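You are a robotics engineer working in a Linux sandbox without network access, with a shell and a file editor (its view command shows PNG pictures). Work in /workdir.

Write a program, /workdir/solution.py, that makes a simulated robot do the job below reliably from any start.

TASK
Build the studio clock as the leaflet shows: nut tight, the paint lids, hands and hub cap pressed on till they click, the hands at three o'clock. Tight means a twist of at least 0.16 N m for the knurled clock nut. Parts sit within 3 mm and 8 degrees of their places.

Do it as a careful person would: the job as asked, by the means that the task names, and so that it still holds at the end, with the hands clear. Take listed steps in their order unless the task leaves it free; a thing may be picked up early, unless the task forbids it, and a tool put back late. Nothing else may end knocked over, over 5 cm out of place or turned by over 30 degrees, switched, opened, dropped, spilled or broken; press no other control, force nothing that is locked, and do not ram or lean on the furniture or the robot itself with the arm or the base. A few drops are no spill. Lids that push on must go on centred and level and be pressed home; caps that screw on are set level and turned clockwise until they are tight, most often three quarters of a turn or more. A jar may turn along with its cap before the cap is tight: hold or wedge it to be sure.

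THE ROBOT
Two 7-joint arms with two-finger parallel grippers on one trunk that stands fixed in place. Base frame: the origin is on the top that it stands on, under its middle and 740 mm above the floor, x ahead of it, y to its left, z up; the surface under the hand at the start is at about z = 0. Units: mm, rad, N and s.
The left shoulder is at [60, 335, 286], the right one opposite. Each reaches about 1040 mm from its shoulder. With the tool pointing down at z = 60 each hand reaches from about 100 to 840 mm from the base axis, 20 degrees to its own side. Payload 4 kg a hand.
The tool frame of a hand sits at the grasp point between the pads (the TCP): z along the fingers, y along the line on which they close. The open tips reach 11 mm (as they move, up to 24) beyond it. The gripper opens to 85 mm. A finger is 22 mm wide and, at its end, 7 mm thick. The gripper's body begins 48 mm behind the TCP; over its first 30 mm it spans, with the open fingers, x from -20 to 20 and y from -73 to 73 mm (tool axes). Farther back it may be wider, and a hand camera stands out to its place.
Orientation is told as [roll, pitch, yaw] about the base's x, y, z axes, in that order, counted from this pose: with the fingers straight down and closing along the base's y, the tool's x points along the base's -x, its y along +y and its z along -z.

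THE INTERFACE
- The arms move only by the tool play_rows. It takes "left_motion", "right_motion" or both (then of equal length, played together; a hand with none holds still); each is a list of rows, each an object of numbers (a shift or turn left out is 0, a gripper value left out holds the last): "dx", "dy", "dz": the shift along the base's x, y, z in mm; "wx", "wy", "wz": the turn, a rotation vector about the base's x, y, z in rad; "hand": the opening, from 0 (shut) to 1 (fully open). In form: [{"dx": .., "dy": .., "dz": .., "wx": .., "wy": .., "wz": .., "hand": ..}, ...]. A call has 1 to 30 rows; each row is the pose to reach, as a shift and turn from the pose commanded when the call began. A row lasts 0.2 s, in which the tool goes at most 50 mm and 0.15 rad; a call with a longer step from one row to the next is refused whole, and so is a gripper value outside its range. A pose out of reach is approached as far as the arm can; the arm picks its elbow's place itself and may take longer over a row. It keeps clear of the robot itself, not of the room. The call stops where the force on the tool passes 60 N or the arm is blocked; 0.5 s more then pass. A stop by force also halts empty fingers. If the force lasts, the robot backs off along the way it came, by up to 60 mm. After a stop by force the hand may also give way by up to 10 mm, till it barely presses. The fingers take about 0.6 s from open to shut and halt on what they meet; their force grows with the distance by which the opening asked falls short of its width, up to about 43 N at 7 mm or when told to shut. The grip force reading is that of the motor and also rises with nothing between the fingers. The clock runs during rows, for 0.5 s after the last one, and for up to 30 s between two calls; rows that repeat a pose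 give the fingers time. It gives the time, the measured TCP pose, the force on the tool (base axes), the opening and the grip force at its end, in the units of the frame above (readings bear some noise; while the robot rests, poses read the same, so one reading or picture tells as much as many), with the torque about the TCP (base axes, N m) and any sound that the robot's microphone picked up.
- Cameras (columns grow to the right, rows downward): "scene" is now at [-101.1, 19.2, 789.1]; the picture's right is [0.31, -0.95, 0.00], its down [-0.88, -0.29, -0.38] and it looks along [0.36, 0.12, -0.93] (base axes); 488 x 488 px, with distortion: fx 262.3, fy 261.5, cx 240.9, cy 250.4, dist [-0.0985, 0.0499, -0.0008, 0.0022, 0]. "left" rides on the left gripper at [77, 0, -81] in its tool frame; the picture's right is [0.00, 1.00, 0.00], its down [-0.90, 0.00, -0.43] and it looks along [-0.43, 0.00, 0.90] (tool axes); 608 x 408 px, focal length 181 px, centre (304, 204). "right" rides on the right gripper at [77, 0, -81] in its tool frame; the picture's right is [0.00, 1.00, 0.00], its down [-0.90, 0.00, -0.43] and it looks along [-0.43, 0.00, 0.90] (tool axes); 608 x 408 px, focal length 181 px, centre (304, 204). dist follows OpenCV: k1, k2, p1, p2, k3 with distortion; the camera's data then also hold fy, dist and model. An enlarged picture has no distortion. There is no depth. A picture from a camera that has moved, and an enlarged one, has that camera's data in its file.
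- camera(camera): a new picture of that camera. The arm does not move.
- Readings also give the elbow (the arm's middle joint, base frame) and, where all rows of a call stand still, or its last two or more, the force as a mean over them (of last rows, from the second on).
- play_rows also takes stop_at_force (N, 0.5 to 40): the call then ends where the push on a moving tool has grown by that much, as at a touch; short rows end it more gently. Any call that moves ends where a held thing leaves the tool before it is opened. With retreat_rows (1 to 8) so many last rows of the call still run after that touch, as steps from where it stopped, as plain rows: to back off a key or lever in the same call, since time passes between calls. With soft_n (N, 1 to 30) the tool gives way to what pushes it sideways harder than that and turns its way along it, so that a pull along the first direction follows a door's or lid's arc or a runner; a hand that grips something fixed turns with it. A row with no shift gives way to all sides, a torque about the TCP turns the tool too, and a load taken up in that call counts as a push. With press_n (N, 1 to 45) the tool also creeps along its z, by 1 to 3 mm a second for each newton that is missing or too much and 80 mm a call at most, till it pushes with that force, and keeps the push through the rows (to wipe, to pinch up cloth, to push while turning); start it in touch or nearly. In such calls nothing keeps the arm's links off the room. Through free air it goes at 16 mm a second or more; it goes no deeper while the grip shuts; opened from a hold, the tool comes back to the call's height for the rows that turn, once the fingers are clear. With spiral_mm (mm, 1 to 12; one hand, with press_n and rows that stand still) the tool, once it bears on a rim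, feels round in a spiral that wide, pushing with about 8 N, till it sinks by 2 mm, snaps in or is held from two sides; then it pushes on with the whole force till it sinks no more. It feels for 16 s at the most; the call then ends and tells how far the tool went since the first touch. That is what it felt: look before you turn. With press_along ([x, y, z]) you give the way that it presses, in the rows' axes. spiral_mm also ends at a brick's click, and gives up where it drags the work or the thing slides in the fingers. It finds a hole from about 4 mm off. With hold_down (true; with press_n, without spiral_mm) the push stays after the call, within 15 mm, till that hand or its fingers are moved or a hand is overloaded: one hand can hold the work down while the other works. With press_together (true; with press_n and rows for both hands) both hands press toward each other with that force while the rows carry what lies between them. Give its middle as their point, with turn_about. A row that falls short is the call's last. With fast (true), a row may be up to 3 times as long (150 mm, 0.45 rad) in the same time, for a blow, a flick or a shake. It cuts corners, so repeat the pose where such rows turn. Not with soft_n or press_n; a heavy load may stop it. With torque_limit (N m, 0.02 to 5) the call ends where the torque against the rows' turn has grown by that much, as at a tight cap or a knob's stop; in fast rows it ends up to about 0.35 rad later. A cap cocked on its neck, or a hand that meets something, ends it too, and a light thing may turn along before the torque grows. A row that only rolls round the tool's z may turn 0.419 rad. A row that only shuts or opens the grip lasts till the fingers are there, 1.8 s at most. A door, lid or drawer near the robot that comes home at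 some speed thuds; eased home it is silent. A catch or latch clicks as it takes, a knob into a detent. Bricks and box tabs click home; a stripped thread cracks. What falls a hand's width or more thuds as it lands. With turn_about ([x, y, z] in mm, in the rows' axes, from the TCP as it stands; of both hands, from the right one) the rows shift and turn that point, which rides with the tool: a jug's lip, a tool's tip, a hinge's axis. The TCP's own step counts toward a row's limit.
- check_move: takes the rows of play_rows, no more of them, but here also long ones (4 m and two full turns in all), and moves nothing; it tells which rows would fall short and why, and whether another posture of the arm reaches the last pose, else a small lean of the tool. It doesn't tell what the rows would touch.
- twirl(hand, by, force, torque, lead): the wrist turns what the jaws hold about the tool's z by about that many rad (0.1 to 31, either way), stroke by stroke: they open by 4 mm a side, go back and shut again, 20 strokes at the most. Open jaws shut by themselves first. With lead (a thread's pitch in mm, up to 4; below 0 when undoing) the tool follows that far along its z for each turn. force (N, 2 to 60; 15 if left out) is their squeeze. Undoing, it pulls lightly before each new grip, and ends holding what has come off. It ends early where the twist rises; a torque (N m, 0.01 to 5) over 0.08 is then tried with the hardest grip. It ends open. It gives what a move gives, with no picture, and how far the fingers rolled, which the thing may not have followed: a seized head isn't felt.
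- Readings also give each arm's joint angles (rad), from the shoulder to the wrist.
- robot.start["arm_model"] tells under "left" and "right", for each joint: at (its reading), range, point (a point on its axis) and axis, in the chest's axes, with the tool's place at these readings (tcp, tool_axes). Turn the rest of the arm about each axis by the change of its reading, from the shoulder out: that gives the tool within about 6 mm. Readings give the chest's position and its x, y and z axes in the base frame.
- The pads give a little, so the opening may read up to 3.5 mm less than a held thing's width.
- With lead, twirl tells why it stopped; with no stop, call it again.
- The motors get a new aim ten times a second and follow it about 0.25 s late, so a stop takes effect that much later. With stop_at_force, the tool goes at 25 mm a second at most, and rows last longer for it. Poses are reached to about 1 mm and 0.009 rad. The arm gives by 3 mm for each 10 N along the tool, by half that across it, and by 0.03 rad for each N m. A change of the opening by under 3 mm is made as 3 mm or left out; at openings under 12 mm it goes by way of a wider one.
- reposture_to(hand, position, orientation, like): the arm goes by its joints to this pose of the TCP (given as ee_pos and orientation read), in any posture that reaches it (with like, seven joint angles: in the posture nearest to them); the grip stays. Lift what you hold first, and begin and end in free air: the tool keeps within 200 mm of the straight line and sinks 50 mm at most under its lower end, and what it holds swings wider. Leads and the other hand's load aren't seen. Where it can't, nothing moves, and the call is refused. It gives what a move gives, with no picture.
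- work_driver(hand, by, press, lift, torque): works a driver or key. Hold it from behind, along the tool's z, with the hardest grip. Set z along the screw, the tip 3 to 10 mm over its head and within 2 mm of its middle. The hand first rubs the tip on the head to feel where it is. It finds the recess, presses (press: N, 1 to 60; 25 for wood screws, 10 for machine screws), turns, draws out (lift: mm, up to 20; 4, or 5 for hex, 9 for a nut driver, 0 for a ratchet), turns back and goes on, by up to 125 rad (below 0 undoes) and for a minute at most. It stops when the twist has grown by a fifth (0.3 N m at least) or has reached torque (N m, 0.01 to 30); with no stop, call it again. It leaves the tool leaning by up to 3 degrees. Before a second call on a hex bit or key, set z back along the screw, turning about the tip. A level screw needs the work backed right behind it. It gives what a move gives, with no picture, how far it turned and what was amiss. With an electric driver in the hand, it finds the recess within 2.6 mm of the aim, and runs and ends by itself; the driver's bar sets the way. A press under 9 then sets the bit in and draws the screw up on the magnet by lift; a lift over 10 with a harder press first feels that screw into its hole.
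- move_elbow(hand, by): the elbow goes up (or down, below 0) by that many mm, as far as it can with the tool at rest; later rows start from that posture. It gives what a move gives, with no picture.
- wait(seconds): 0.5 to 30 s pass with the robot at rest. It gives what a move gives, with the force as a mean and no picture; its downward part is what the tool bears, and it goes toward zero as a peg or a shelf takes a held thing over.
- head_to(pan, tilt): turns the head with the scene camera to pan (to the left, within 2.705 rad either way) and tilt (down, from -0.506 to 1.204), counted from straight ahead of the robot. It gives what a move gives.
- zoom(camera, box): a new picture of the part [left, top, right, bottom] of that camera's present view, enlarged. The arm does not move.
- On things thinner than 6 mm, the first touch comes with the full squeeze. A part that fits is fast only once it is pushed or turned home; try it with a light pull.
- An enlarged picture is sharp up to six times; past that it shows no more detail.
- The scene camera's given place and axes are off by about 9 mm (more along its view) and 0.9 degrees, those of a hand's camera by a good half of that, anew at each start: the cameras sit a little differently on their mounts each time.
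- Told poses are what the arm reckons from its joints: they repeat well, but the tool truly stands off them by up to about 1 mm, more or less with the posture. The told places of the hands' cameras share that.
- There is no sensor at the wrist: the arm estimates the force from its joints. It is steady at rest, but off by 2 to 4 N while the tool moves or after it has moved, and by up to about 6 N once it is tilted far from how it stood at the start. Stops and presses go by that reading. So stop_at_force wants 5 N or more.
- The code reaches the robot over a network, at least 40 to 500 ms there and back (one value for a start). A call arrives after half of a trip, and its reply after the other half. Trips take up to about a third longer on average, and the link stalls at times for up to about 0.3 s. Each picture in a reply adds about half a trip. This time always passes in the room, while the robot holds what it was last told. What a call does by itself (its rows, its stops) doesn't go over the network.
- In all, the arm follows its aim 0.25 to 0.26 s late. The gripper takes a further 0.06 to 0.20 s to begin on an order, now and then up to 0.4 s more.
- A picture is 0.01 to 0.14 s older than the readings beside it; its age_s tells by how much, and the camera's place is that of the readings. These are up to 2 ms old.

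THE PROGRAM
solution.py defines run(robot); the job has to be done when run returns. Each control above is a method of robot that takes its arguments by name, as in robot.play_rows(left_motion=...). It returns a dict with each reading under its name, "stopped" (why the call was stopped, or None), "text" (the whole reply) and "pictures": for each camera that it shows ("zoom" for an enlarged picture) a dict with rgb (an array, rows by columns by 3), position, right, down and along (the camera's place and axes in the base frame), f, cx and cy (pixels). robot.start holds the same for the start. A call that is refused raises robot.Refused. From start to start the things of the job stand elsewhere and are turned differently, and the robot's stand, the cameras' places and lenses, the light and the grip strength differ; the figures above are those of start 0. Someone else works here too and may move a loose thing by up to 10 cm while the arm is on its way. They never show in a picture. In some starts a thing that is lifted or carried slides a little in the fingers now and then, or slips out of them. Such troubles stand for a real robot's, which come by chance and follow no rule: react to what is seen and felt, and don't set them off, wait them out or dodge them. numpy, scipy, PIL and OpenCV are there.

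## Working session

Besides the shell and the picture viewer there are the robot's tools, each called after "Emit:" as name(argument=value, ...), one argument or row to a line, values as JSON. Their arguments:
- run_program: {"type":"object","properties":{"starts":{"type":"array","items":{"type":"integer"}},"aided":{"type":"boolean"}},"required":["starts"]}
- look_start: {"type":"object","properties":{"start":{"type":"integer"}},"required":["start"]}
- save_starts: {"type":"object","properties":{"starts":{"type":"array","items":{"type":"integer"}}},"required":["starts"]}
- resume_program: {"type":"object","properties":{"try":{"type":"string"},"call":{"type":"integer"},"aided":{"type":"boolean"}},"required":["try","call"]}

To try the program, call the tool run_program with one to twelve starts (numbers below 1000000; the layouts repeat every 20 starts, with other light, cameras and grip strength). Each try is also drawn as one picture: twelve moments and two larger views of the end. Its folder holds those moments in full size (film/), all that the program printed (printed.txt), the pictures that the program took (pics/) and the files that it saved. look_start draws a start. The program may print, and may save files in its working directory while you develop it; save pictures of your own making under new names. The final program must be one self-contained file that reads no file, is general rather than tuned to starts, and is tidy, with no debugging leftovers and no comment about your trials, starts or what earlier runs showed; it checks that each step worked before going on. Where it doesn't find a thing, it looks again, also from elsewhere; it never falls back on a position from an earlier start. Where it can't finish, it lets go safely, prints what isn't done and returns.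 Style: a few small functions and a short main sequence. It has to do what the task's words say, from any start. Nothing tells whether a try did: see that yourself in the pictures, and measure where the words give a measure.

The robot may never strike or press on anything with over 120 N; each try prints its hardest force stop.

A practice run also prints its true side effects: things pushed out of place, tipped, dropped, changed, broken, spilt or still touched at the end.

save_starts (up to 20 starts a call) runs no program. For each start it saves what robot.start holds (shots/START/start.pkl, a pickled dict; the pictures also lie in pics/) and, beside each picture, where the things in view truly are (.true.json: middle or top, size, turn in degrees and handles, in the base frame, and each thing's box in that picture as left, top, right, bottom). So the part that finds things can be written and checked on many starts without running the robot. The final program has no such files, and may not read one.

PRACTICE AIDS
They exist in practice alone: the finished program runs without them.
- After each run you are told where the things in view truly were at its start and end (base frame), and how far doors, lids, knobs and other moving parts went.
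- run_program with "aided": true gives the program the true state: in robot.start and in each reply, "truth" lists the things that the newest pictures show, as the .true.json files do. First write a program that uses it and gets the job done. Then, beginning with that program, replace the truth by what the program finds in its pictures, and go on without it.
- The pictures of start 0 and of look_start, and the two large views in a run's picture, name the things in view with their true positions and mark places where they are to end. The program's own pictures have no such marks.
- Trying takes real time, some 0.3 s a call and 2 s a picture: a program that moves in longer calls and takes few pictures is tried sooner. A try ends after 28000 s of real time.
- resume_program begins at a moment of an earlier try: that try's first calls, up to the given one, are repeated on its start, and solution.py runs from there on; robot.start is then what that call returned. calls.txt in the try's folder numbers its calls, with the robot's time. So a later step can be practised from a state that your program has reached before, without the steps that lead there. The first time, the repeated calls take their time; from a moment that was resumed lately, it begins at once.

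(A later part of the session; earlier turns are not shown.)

```bash
cd /workdir && ls && cat build.sh && wc -l src/*.py dev/*.py
```

```text
build.sh
dev
pics
runs
shots
solution.py
src
start0
tmp
#!/bin/bash
# build.sh [extra dev files]: concatenates the sources into solution.py
cd /workdir; cat src/*.py "$@" > solution.py
   88 src/10_geometry.py
   28 src/15_parts.py
  162 src/20_vision.py
  122 src/30_arm.py
   41 dev/base0.py
   22 dev/base1.py
   47 dev/dbg.py
   14 dev/e1.py
   28 dev/e10.py
    6 dev/e11.py
   20 dev/e12.py
   27 dev/e13.py
    5 dev/e14.py
   15 dev/e15.py
    4 dev/e16.py
    8 dev/e17.py
   18 dev/e18.py
   25 dev/e19.py
   30 dev/e2.py
    6 dev/e20.py
   30 dev/e3.py
   24 dev/e4.py
   23 dev/e5.py
   18 dev/e6.py
   11 dev/e7.py
   21 dev/e8.py
    8 dev/e9.py
   88 dev/tools.py
  939 total
```

```bash
cd /workdir && cat src/10_geometry.py src/15_parts.py
```

```text
"""Builds the studio clock. Units: mm, rad, N. Poses are 4 x 4 matrices in the base frame."""
import cv2
import numpy as np
from scipy.optimize import least_squares, linear_sum_assignment
from scipy.spatial.transform import Rotation

PI = np.pi


class Trouble(Exception):
    """A step did not work."""


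# ---------------------------------------------------------------- poses

def pose(x=0.0, y=0.0, z=0.0, yaw=0.0, pitch=0.0, roll=0.0):
    frame = np.eye(4)
    frame[:3, :3] = Rotation.from_euler("xyz", [roll, pitch, yaw]).as_matrix()
    frame[:3, 3] = x, y, z
    return frame


def nudge(step):
    """The pose that a shift and a rotation vector make."""
    frame = pose(*step[:3])
    frame[:3, :3] = Rotation.from_rotvec(step[3:6]).as_matrix()
    return frame


def apply(frame, points):
    return np.asarray(points, float) @ frame[:3, :3].T + frame[:3, 3]


def xy(frame):
    return frame[:2, 3]


def heading(frame):
    return np.arctan2(frame[1, 0], frame[0, 0])


def lean(frame):
    return np.arccos(min(frame[2, 2], 1.0))


def wrap(angle):
    return (angle + PI) % (2 * PI) - PI


def length(vectors):
    return np.linalg.norm(vectors, axis=-1)


def direction(angle):
    return np.stack([np.cos(angle), np.sin(angle)], -1)


# ---------------------------------------------------------------- shapes

def circle(radius, z, centre=(0.0, 0.0), count=48):
    points = centre + radius * direction(np.arange(count) * 2 * PI / count)
    return np.c_[points, np.full(count, z)]


def turned(*profile):
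    """A convex solid of revolution from (radius, z) pairs."""
    return np.vstack([circle(radius, z) for radius, z in profile])


def box(xs, ys, zs):
    return np.array([(x, y, z) for x in xs for y in ys for z in zs], float)


def rod(z, *profile):
    """A convex round rod along x from (radius, x) pairs."""
    return turned(*profile)[:, [2, 0, 1]] + [0, 0, z]


class Shape:
    """What shows of a thing: convex solids (later ones in front), rims (with the sign of their step in
    brightness), the two ends of bores that one sees through, and solids that only hide."""

    def __init__(self, solids=(), rims=(), bores=(), hidden=()):
        self.solids, self.rims, self.bores, self.hidden = list(solids), list(rims), list(bores), list(hidden)
        self.points = np.vstack(self.solids + [rim for rim, _ in self.rims])
        self.size = max(length(self.points[:, :2]))


def clock_hand(hub, bore, reach):
    """A clock hand that points along x."""
    shank = rod(2.6, (2, -18.3), (2.6, -6), (2.8, reach - 9), (2, reach - 4.5), (0.2, reach))
    return Shape([shank, turned((hub, 0), (hub, 7.3), (hub - 0.5, 7.8))], [(circle(bore, 7.8), 0)])


def ring(outer, inner, height):
    return Shape([turned((outer, 0), (outer, height))], bores=[(circle(inner, 0), circle(inner, height))])


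# The clock's frame: x toward three o'clock, y toward twelve, the origin under the shaft.
POCKET_SIDE = [(28.8, -28.8), (28.8, -13.05), (46.1, -13.05), (46.1, 13.05), (28.8, 13.05), (28.8, 28.8), (9.8, 28.8), (9.8, 40)]
POCKET = np.array([(x, y, 20) for x, y in POCKET_SIDE] + [(-x, y, 20) for x, y in POCKET_SIDE[::-1]])
PINS = [(36, 45), (-36, 45)]
WELLS = {hour: 80 * direction(PI / 2 - hour * PI / 6) for hour in range(1, 13)}
SHAFT = [turned((4.9, 16), (4.9, 37), (3.9, 39)), turned((3.0, 39), (3.0, 47), (2.4, 48)),
         turned((1.7, 48), (1.7, 60), (0.8, 62))]

BACK = Shape([turned((100, 0), (100, 20))], [(POCKET, 1)])
MOVEMENT = Shape([box((-8.5, 8.5), (27, 38.5), (0, 15.2)), box((-27.6, 27.6), (-27.6, 27.6), (0, 15.6))] + SHAFT,
                 [(circle(3, 16, (0, 33.5)), -1)])
PALETTE = Shape(rims=[(circle(12.35, 8, well), 1) for well in WELLS.values()]
                + [(circle(3.1, 8, pin), 1) for pin in PINS] + [(circle(4.8, 8), 1)])
GASKET, WASHER = ring(12.6, 5.35, 2), ring(10.6, 5.35, 1.3)
NUT = Shape(rims=[(circle(10.2, 10), 0), (circle(5.2, 10), 1)])
LID = Shape([turned((11.3, 0), (11.7, 3), (11.8, 15.8), (11.2, 17))], [(circle(10.35, 17), 0)])
HOUR_HAND, MINUTE_HAND = clock_hand(7.8, 3.2, 48), clock_hand(6.8, 1.95, 65)
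CAP = Shape([turned((6.2, 0), (6.4, 8.9), (3.5, 11.5))])
```

```bash
cd /workdir && cat src/20_vision.py src/30_arm.py
```

```text
# ---------------------------------------------------------------- pictures

class View:
    """A picture with its camera; mount is the camera's true pose relative to the told one."""

    def __init__(self, picture, mount=np.eye(4)):
        self.rgb = np.asarray(picture["rgb"], np.float32)
        self.focal, self.middle = picture["f"], np.array([picture["cx"], picture["cy"]])
        self.told = pose(*picture["position"])
        axes = np.array([picture["right"], picture["down"], picture["along"]]).T
        self.told[:3, :3] = Rotation.from_matrix(axes).as_matrix()
        self.camera = self.told @ mount
        self.blockers = []
        self.blurs = {}

    def project(self, points):
        local = (points - self.camera[:3, 3]) @ self.camera[:3, :3]
        return self.middle + self.focal * local[..., :2] / np.maximum(local[..., 2:], 1.0)

    def on_level(self, pixels, z):
        """Where the rays of these pixels meet a level plane."""
        flat = (np.asarray(pixels, float) - self.middle) / self.focal
        rays = np.concatenate([flat, np.ones_like(flat[..., :1])], -1) @ self.camera[:3, :3].T
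        return self.camera[:3, 3] + rays * (z - self.camera[2, 3]) / np.minimum(rays[..., 2:], -0.05)

    def scale(self, point):
        """Pixels for a millimetre at that point."""
        return self.focal / max((point - self.camera[:3, 3]) @ self.camera[:3, 2], 1.0)

    def shows(self, pixels, margin=3):
        return np.all((pixels > margin) & (pixels < np.array(self.rgb.shape[1::-1]) - 1 - margin), -1)

    def sample(self, pixels, blur=1.0):
        if blur not in self.blurs:
            self.blurs[blur] = cv2.GaussianBlur(self.rgb, (0, 0), blur)
        grid = np.clip(pixels, -9, 999).astype(np.float32)
        return cv2.remap(self.blurs[blur], grid, None, cv2.INTER_LINEAR, borderMode=cv2.BORDER_REPLICATE)

    def hull(self, points):
        return cv2.convexHull(self.project(points).astype(np.float32), returnPoints=False)[:, 0]

    def contour(self, points):
        return cv2.convexHull(self.project(points).astype(np.float32))[:, 0]


def spread(view, frame, loop, spacing):
    """Points spaced evenly along a closed line in the picture, with its outward normals there."""
    loop = np.vstack([loop, loop[:1]])
    pixels = view.project(apply(frame, loop))
    steps = np.diff(pixels, axis=0)
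    run = np.r_[0, np.cumsum(length(steps))]
    at = np.linspace(0, run[-1], int(np.clip(run[-1] / spacing, 10, 90)), endpoint=False) + 1e-3
    points = np.stack([np.interp(at, run, column) for column in loop.T], 1)
    along = steps[np.clip(np.searchsorted(run, at) - 1, 0, len(steps) - 1)]
    sense = np.sign(np.sum(pixels[:-1, 0] * pixels[1:, 1] - pixels[1:, 0] * pixels[:-1, 1]))
    return points, sense * along[:, ::-1] * [1, -1] / np.maximum(length(along)[:, None], 1e-9)


def inside(pixels, hull, margin):
    """Which pixels lie within a hull that is widened by the margin."""
    result = np.all((pixels > hull.min(0) - margin) & (pixels < hull.max(0) + margin), 1)
    result[result] = [cv2.pointPolygonTest(hull, tuple(pixel), True) > -margin for pixel in pixels[result]]
    return result


def outline(view, shape, frame):
    """The edges of a shape that should be in sight: own points, normals in the picture, signs of the step."""
    solids = [apply(frame, solid) for solid in shape.solids]
    hulls = [view.contour(solid) for solid in solids]
    lines = [(solid[view.hull(solids[i])], 0, hulls[i + 1:], None) for i, solid in enumerate(shape.solids)]
    lines += [(rim, sign, [], None) for rim, sign in shape.rims]
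    lines += [(ends[i], 0, [], view.contour(apply(frame, ends[1 - i]))) for ends in shape.bores for i in (0, 1)]
    blockers = [view.contour(solid) for solid in view.blockers + [apply(frame, solid) for solid in shape.hidden]]
    found = []
    for loop, sign, covers, window in lines:
        points, normals = spread(view, frame, loop, 6.0)
        pixels = view.project(apply(frame, points))
        seen = view.shows(pixels, 6) & (window is None or inside(pixels, window, 0.3))
        for hull in covers + blockers:
            seen &= ~inside(pixels, hull, 3)
        found.append((points[seen], normals[seen], np.full(seen.sum(), sign)))
    return [np.concatenate(column) for column in zip(*found)]


def contrast(inner, outer, signs):
    """Strength of a colour step, relative to the brightness; none where its sign is wrong."""
    step = outer - inner
    strength = length(step) / (length(outer + inner) / 2 + 90)
    return np.where(signs * step.sum(-1) < 0, 0.0, strength)


def search(view, shape, frame, reach, turn=0.0):
    """The level shift and turn, within reach, that lays the outline best on the picture's edges."""
    scale = view.scale(frame[:3, 3])
    size = shape.size
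    step = max(reach / 8, 1.5 / scale)
    while True:
        blur = round(max(1.0, 0.6 * step * scale), 1)
        ticks = np.arange(-np.ceil(reach / step), np.ceil(reach / step) + 1) * step
        shifts = box(ticks, ticks, [0])
        turns = np.ceil(turn * size / step / 1.5)
        best = (-1.0, frame)
        for angle in np.linspace(-turn, turn, 2 * int(turns) + 1):
            trial = frame @ pose(yaw=angle)
            points, normals, signs = outline(view, shape, trial)
            if len(points) < 8:
                continue
            pixels = view.project(apply(trial, points) + shifts[:, None])
            steps = contrast(view.sample(pixels - blur * normals, blur), view.sample(pixels + blur * normals, blur), signs)
            scores = np.mean(steps / (steps + 0.08), 1)
            if scores.max() > best[0]:
                best = (scores.max(), pose(*shifts[scores.argmax()]) @ trial)
        frame = best[1]
        if step * scale < 2.5:
            return frame
        reach, turn, step = 1.5 * step, min(turn, 2 * step / size), step / 2.5


def edges(view, shape, frame, reach):
    """For each point of the outline, the strongest edge within reach (pixels) along its normal."""
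    points, normals, signs = outline(view, shape, frame)
    if len(points) < 8:
        return points, normals, normals, np.zeros(len(points), bool)
    pixels = view.project(apply(frame, points))
    offsets = np.arange(-reach - 1.5, reach + 1.6, 0.5)
    colours = view.sample(pixels[:, None] + normals[:, None] * offsets[:, None])
    steps = length(colours[:, 4:] - colours[:, :-4]) * (contrast(colours[:, :-4], colours[:, 4:], signs[:, None]) > 0)
    rows, peak = np.arange(len(points)), np.clip(steps.argmax(1), 1, steps.shape[1] - 2)
    before, top, after = (steps[rows, peak + k] for k in (-1, 0, 1))
    fine = offsets[peak + 2] + 0.25 * (before - after) / np.minimum(before - 2 * top + after, -1e-6)
    return points, normals, pixels + normals * fine[:, None], (top >= np.maximum(before, after)) & (top > 7)


def adjust(views, shape, place, slack, reaches=(5, 3, 2.5)):
    """Fits numbers, each known to within its slack, to the edges; place turns them into the shape's pose.

    Gives the numbers and the share of the outline that lies on edges."""
    def misses(numbers):
        frame = place(numbers * slack)
        return np.concatenate([np.sum((view.project(apply(frame, points[found])) - pixels[found]) * normals[found], 1)
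                               for view, (points, normals, pixels, found) in zip(views, matches)])

    def costs(numbers):
        miss = misses(numbers)
        return np.r_[np.sign(miss) * np.sqrt(np.log1p((3 * miss / reach) ** 2)) / 2, numbers]

    numbers = np.zeros(len(slack))
    for reach in reaches:
        frame = place(numbers * slack)
        matches = [edges(view, shape, frame, reach) for view in views]
        numbers = least_squares(costs, numbers, x_scale="jac", max_nfev=15).x
    return numbers * slack, np.sum(np.abs(misses(numbers)) < 1.3) / max(sum(len(m[0]) for m in matches), 25)


def locate(view, shape, guess, reach, turn=0.0, rise=0.0, tip=0.0):
    """The pose of a shape near a guess, and the share of its outline that the picture confirms."""
    frame = search(view, shape, guess, reach, turn)
    slack = np.array([3, 3, rise, tip, tip, min(turn, 0.1)])
    numbers, share = adjust([view], shape, lambda numbers: frame @ nudge(numbers), slack)
    return frame @ nudge(numbers), share


# ---------------------------------------------------------------- arms

DOWN = np.diag([-1.0, 1.0, -1.0, 1.0])
LENS = np.array([77.0, 0.0, -81.0])
LENS_AXES = np.array([[0, 1, 0], [-0.903, 0, -0.43], [-0.43, 0, 0.903]])
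ROW_KEYS = ("dx", "dy", "dz", "wx", "wy", "wz")


def tool(stance):
    """The tool's pose for a stance: x, y, z, a yaw that counts whole turns, and a tilt about the closing line."""
    return pose(*stance) @ DOWN


def raised(stance, by):
    return stance + np.array([0, 0, by, 0, 0])


def at_height(stance, z):
    return raised(stance, z - stance[2])


def tips(opening):
    """How far the finger tips reach beyond the TCP."""
    return np.interp(opening, [0, 25, 35, 56, 73, 85], [24, 23.7, 22.8, 19.7, 15.5, 11])


def finger(opening, side):
    """One finger's hull in the tool frame."""
    end, face = tips(opening), opening / 2
    section = [(11, 0, end), (11, 7.5, end), (13, 14, end - 8), (18, 36, end - 62), (11, 0, end - 38)]
    return np.array([(sign * x, side * (face + y), z) for x, y, z in section for sign in (1, -1)])


class Arm:
    def __init__(self, robot, side):
        self.robot, self.side = robot, side
        self.sign = 1 if side == "left" else -1
        self.shoulder = np.array([60.0, 335.0 * self.sign])
        self.mount = np.eye(4)
        self.read(robot.start)
        self.aim = self.now.copy()
        self.stance = np.r_[self.now[:3, 3], heading(self.now @ DOWN), 0.0]

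    def read(self, reply):
        def value(name):
            return np.array(reply[f"{self.side}_{name}"])
        self.now = pose(*value("ee_pos"), *value("orientation")[::-1]) @ DOWN
        self.opening, self.squeeze = float(value("opening")), float(value("finger_force"))
        self.force, self.torque, self.elbow = value("contact_force"), value("torque"), value("elbow")
        self.reply = reply
        return reply

    def row(self, stance):
        goal = tool(stance)
        turn = Rotation.from_matrix(goal[:3, :3] @ self.aim[:3, :3].T).as_rotvec()
        return dict(zip(ROW_KEYS, map(float, np.r_[goal[:3, 3] - self.aim[:3, 3], turn])))

    def play(self, rows, **options):
        return self.read(self.robot.play_rows(**{self.side + "_motion": rows}, **options))

    def line(self, stances, step, angle):
        """Stances at most a step and an angle apart that lead through the given ones."""
        way, last = [], self.stance
        for goal in stances:
            change = goal - last
            count = int(max(length(change[:3]) / step, length(change[3:]) / angle)) + 1
            way += [last + change * k / count for k in range(1, count + 1)]
            last = goal
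        return way

    def reaches(self, *stances):
        rows = [self.row(stance) for stance in self.line(stances, 400, 0.8)]
        return len(rows) <= 30 and "every row is in reach" in self.robot.check_move(**{self.side + "_motion": rows})["text"]

    def move(self, *stances, opening=None, step=42.0, dwell=0, **options):
        """Goes through the stances in straight lines; tells why it was stopped, if it was."""
        way = self.line(stances, step, 0.13)
        way += way[-1:] * dwell
        for first in range(0, len(way), 23):
            leg = way[first:first + 23]
            rows = [self.row(stance) for stance in leg]
            if opening is not None:
                rows[0]["hand"] = opening / 85
            stopped = self.play(rows, **options)["stopped"]
            if stopped:
                self.rejoin(leg)
                return stopped
            self.stance, self.aim = leg[-1], tool(leg[-1])
        self.trim()
        return None

    def trim(self):
        """Keeps the reckoning of the commanded pose true; small errors are mostly the joints' friction."""
        miss = self.now[:3, 3] - self.aim[:3, 3]
        self.aim[:3, 3] += miss * (1.0 if length(miss) > 2 else 0.25)
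        if Rotation.from_matrix(self.now[:3, :3] @ self.aim[:3, :3].T).magnitude() > 0.02:
            self.aim[:3, :3] = self.now[:3, :3]

    def rejoin(self, near=()):
        """Takes up the measured pose after a call that ended away from its rows."""
        near = min([self.stance, *near], key=lambda stance: np.abs((tool(stance) - self.now) * [100, 100, 100, 1]).sum())
        self.stance = np.r_[self.now[:3, 3], near[3] + wrap(heading(self.now @ DOWN) - near[3]), near[4]]
        self.aim = self.now.copy()

    def grip(self, opening):
        self.play([{"hand": opening / 85}])

    def look(self, point=None, zoom=1.0):
        """A picture of the hand's camera, enlarged about a point."""
        if zoom == 1:
            picture = self.robot.camera(camera=self.side)["pictures"][self.side]
        else:
            ray = LENS_AXES @ (apply(np.linalg.inv(self.now), point) - LENS) - self.mount[:3, 3]
            whole = np.array([304.0, 204.0])
            middle = np.clip(whole + 180.6 * ray[:2] / ray[2], whole / zoom, 2 * whole - whole / zoom)
            corners = np.r_[middle - whole / zoom, middle + whole / zoom]
            picture = self.robot.zoom(camera=self.side, box=corners.tolist())["pictures"]["zoom"]
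        view = View(picture, self.mount)
        view.blockers = [apply(self.now, finger(self.opening, side)) for side in (1, -1)]
        return view
```

```bash
cd /workdir && cat dev/dbg.py dev/tools.py tmp/t2.py
```

```text
def fmt(a): return np.array2string(np.asarray(a,float),precision=2,suppress_small=True,separator=' ')
def st(A,tag=''):
    r=A.reply; extra=[l for l in r['text'].split('\n') if not l.startswith(('time_s','left_','right_','chest','head')) and 'joints allow' not in l]
    print(tag,fmt(A.now[:3,3]),'F',fmt(A.force),'T',fmt(A.torque),'o',A.opening,A.squeeze,' | '.join(e[:300] for e in extra))
def truth(robot,*names):
    for t in robot.camera(camera='scene')['truth']:
        if any(n in t['name'] for n in names): print('   truth',t['name'],t['centre'],t['yaw'],t['tilt'],t['foot_top_z'])
def tr(robot,name): 
    t=[t for t in robot.camera(camera='scene')['truth'] if name in t['name']][0]
    return pose(*t['centre'][:2],t['foot_top_z'][0],np.radians(t['yaw']))
def S(*a): return np.array(list(a)+[0]*(5-len(a)),float)
def pf(T): return fmt(np.r_[T[:3,3],np.degrees(heading(T)),np.degrees(lean(T))])
def arms0(robot):
    L,A=Arm(robot,'left'),Arm(robot,'right')
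    L.mount=nudge([5.0,.6,.6,-.0128,-.0035,.001]); A.mount=nudge([-5.924,-2.461,-3.996,-.00917,-.00005,-.00167])
    if L.stance[3]<-.5: L.stance[3]+=2*PI
    if A.stance[3]>.5: A.stance[3]-=2*PI
    return L,A
import PIL.Image
_n=[0]
def shot(view,*pairs):
    im=cv2.resize(np.clip(view.rgb,0,255).astype(np.uint8),None,fx=1.5,fy=1.5,interpolation=cv2.INTER_CUBIC)
    for shape,frame in pairs:
        pts,n,pix,found=edges(view,shape,frame,2.5); p=view.project(apply(frame,pts))
        for q,e,f in zip(p,pix,found):
            u=((q+.5)*1.5-.5)*16; cv2.circle(im,(int(u[0]),int(u[1])),18,(0,255,255) if f and length(q-e)<1.3 else (255,0,0),-1,cv2.LINE_AA,4)
    _n[0]+=1; PIL.Image.fromarray(im).save(f'v{_n[0]:03d}.jpg',quality=88)
def see(A,shape,guess,zoom,reach,turn=0,tag='',**k):
    v=A.look(guess[:3,3]+[0,0,8],zoom); T,s=locate(v,shape,guess,reach,turn,**k); print('  see',tag,pf(T),round(s,2)); shot(v,(shape,T)); return T
def relx(A,T): return fmt(np.r_[(np.linalg.inv(A.now@DOWN)@T)[:3,3],np.degrees(lean(T))])
SH=Shape(SHAFT)
def inhand(A,T):
    h=np.linalg.inv(A.now)@T; h[1,3]=0; return h
def over(A,hold,p,z,y):
    g=p[:2]-(tool(S(0,0,0,y))@hold)[:2,3]; return S(*g,z,y)
def roll(A,by,**k):
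    n=int(abs(by)/.4)+1; rows=[{'wz':by*(i+1)/n} for i in range(n)]
    r=A.play(rows,**k); A.stance[3]+=by; 
    if r['stopped']: A.rejoin([A.stance-S(0,0,0,by*i/n) for i in range(n+1)])
    else: A.aim=tool(A.stance)
    return r['stopped']
def tq(A,n=10):
    return np.mean([A.read(A.robot.wait(seconds=.5))[A.side+'_torque'][2] for _ in range(n)]).round(2)
def yaws(robot,*names):
    T=robot.camera(camera='scene')['truth']; return [(t['yaw'],t['foot_top_z']) for n in names for t in T if n in t['name']]
def snd(A): return [l[:100] for l in A.reply['text'].split('\n') if not l.startswith(('time_s','left_','right_','chest','head','truth')) and 'joints allow' not in l]
def short(A,tag=''): print(tag,fmt(A.now[:3,3]),'F',fmt(A.force),'o',A.opening,snd(A))
import json, glob, os, numpy as np, cv2
if os.path.exists("tmp/a.png"): os.remove("tmp/a.png")
from scipy.spatial.transform import Rotation as Rot
def load(f):
    f=f[:-4] if f.endswith('.png') else f
    d=json.load(open(f+'.json')); d={k:(np.array(v,float) if isinstance(v,list) else v) for k,v in d.items()}
    d['rgb']=cv2.imread(f+'.png')[:,:,::-1].copy(); d['name']=f.split('/')[-1]; return d
def pose(d,cal=np.zeros(6)):
    R=np.stack([d['right'],d['down'],d['along']],1); u,_,vt=np.linalg.svd(R); R=u@vt
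    return d['position']+R@cal[:3], R@Rot.from_rotvec(cal[3:]).as_matrix()
def proj(d,P,cal=np.zeros(6)):
    c,R=pose(d,cal); q=(P-c)@R
    return q[...,:2]/q[...,2:]*d['f']+[d['cx'],d['cy']]
def rect(d,c,half,s,cal=np.zeros(6),yaw=0):
    g=np.arange(-half,half,1/s); X,Y=np.meshgrid(g,-g)
    co,si=np.cos(yaw),np.sin(yaw)
    P=np.stack([c[0]+co*X-si*Y,c[1]+si*X+co*Y,0*X+c[2]],-1); uv=proj(d,P,cal).astype(np.float32)
    return cv2.remap(d['rgb'],uv[...,0],uv[...,1],cv2.INTER_CUBIC)
def grid(im,half,s,step=10):
    im=im.copy()
    for k in np.arange(-(half//step)*step,half,step):
        p=int(round((k+half)*s)); col=(255,255,255) if k%(5*step) else (255,0,0)
        ov=im.copy(); cv2.line(ov,(p,0),(p,9999),col,1); cv2.line(ov,(0,p),(9999,p),col,1); im=cv2.addWeighted(im,.7,ov,.3,0)
    return im
def save(f,ims,cols=3):
    H=max(i.shape[0] for i in ims);W=max(i.shape[1] for i in ims); rows=(len(ims)+cols-1)//cols
    M=np.zeros((rows*H,cols*W,3),np.uint8)
    for k,i in enumerate(ims):
        if i.ndim==2: i=np.dstack([i]*3)
        M[k//cols*H:k//cols*H+i.shape[0],k%cols*W:k%cols*W+i.shape[1]]=i
    cv2.imwrite(f,M[:,:,::-1])
from scipy.optimize import least_squares
def circle(r,z=0,c=(0,0),n=48):
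    a=np.arange(n)*2*np.pi/n; N=np.stack([np.cos(a),np.sin(a),0*a],1)
    return np.stack([N*r+[c[0],c[1],z],N],1)   # n,2,3 (point, outward normal)
def polygon(pts,z=0,step=2.5,skip=1.5):
    out=[]; pts=np.array(pts,float)
    for a,b in zip(pts,np.roll(pts,-1,0)):
        L=np.linalg.norm(b-a); t=(b-a)/L
        for u in np.linspace(.15,.85,7): out.append([[*(a+(b-a)*u),z],[t[1],-t[0],0]])
    return np.array(out)
def place(E,x,y,z,yaw=0):
    R=Rot.from_euler('z',yaw).as_matrix(); E=E@R.T; E[:,0]+=[x,y,z]; return E
def imnorm(d,E,cal):
    p=proj(d,E[:,0],cal); T=np.cross([0,0,1],E[:,1]); t=proj(d,E[:,0]+.1*T,cal)-p
    n=np.stack([t[:,1],-t[:,0]],1); n/=np.linalg.norm(n,axis=1)[:,None]
    o=proj(d,E[:,0]+.1*E[:,1],cal)-p; n*=np.sign((n*o).sum(1))[:,None]
    return p,n
def search(d,p,n,reach,pol=0,thr=2.):
    if 'sm' not in d: d['sm']=cv2.GaussianBlur(d['rgb'].astype(np.float32),(0,0),1.0)
    s=np.arange(-reach,reach+.01,.5); q=(p[:,None]+n[:,None]*s[None,:,None]).astype(np.float32)
    pr=cv2.remap(d['sm'],q[...,0],q[...,1],cv2.INTER_CUBIC,borderMode=cv2.BORDER_REPLICATE)
    g=pr[:,2:]-pr[:,:-2]; m=np.linalg.norm(g,axis=2)/1.73
    pol=np.broadcast_to(pol,len(p))[:,None]
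    m=np.where(pol*g.sum(2)<0,0,m)
    k=np.clip(m.argmax(1),1,m.shape[1]-2); i=np.arange(len(p)); a,b,c=m[i,k-1],m[i,k],m[i,k+1]
    ok=(b>=a)&(b>=c)&(b>thr)&(p[:,0]>3)&(p[:,0]<604)&(p[:,1]>3)&(p[:,1]<404)
    off=s[k+1]+.25*(a-c)/np.minimum(a-2*b+c,-1e-6)
    return p+n*off[:,None],ok
def fit(D,model,x,reaches,scale=.5,prior=None):
    for reach in reaches:
        obs=[]
        for i,d in enumerate(D):
            E,cal,pol=model(x,i); p,n=imnorm(d,E,cal); q,ok=search(d,p,n,reach,pol); obs.append((q,n,ok))
        def res(x):
            out=[]
            for i,(d,(q,n,ok)) in enumerate(zip(D,obs)):
                E,cal,pol=model(x,i); out.append(((proj(d,E[:,0],cal)-q)*n).sum(1)[ok])
            if prior: out.append(prior(x))
            return np.concatenate(out)
        r=least_squares(res,x,loss='cauchy',f_scale=max(scale,reach/6),x_scale='jac',max_nfev=20); x=r.x
    return x,np.median(abs(r.fun)),len(r.fun)
def draw(d,E,cal,sc=1):
    im=cv2.resize(d['rgb'],None,fx=sc,fy=sc,interpolation=cv2.INTER_CUBIC)
    for u,v in proj(d,E[:,0] if E.ndim==3 else E,cal): cv2.circle(im,(int(((u+.5)*sc-.5)*16),int(((v+.5)*sc-.5)*16)),12,(0,255,0),-1,cv2.LINE_AA,4)
    return im
def core():
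    g={}
    exec(''.join(open(f).read() for f in sorted(glob.glob('/workdir/src/*.py'))),g); return g
def overlay(S,view,shape,frame,size=300,crop=True):
    pts,n,pix,found=S['edges'](view,shape,frame,2.5); p=view.project(S['apply'](frame,pts))
    allp=view.project(S['apply'](frame,np.vstack(shape.solids+[r for r,_ in shape.rims])))
    lo,hi=np.clip(allp.min(0),0,608),np.clip(allp.max(0),0,608); c=(lo+hi)/2; h=max(hi-lo)/2*1.2+4; k=size/2/h
    M=np.array([[k,0,size/2-k*c[0]],[0,k,size/2-k*c[1]]]); im=cv2.warpAffine(np.clip(view.rgb,0,255).astype(np.uint8),M,(size,size),flags=cv2.INTER_CUBIC)
    for q,e,f in zip(p,pix,found):
        good=f and np.linalg.norm(q-e)<1.3; u=(M@np.r_[q,1])*16
        cv2.circle(im,(int(u[0]),int(u[1])),16,(0,255,255) if good else (255,0,0),-1,cv2.LINE_AA,4)
    return im
import sys; sys.path.insert(0,'dev')
from tools import *
np.set_printoptions(precision=3,suppress=True,linewidth=170)
fs=sorted(glob.glob('runs/005_start0/pics/*zoom.png')); D=[load(f) for f in fs]
def back(g):
    a,b,c,d_,e=g
    return polygon([(a,-a),(a,-c),(b,-c),(b,c),(a,c),(a,a),(d_,a),(d_,e),(-d_,e),(-d_,a),(-a,a),(-a,c),(-b,c),(-b,-c),(-a,-c),(-a,-a)])
G=np.array([28.5,45,12.5,9.5,39.5,100])
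for nm,DD in (('L',D[10:16]),('R',D[16:])):
    def model(x,i):
        E=np.concatenate([back(x[10:15]),circle(x[15],n=90)]); return place(E,*x[6:10]),x[:6]*[1,1,1,.01,.01,.01],1
    x=np.r_[np.zeros(6),269,181,30,np.radians(96),G]
    x,e,n=fit(DD,model,x,[25,15,8],prior=lambda x:(x[10:]-G)*100)
    x,e,n=fit(DD,model,x,[5,3,2]); print(nm,x,e,n)
    for i,d in enumerate(DD):
        y,e,n=fit([d],lambda y,_:model(np.r_[x[:6],y,x[10:]],0),x[6:10],[3,2]); print('  ',y-x[6:10],e,n)
    if nm=='L': xl=x
    else: save('tmp/a.png',[draw(d,*model(x,0)[:2]) for d in DD[::3]])
def pal(g):
    return np.concatenate([circle(g[1],c=(g[0]*np.cos(a),g[0]*np.sin(a)),n=16) for a in np.arange(12)*np.pi/6]+[circle(g[2],n=16),circle(g[3],c=(g[4],g[5]),n=12),circle(g[3],c=(-g[4],g[5]),n=12)])
G=np.array([80,12,5,3.2,36,45]); DD=D[:10]
def model(x,i): return place(pal(x[10:]),*x[6:10]),x[:6]*[1,1,1,.01,.01,.01],1
x=np.r_[xl[:6],317+35*np.cos(.297),469+35*np.sin(.297),38,.297,G]
x,e,n=fit(DD,model,x,[8,5],prior=lambda x:(x[10:]-G)*100)
x,e,n=fit(DD,model,x,[3,2]); print(x,e,n)
for i,d in enumerate(DD):
    y,e,n=fit([d],lambda y,_:model(np.r_[x[:6],y,x[10:]],0),x[6:10],[3,2]); print('  ',y-x[6:10],e,n)
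```

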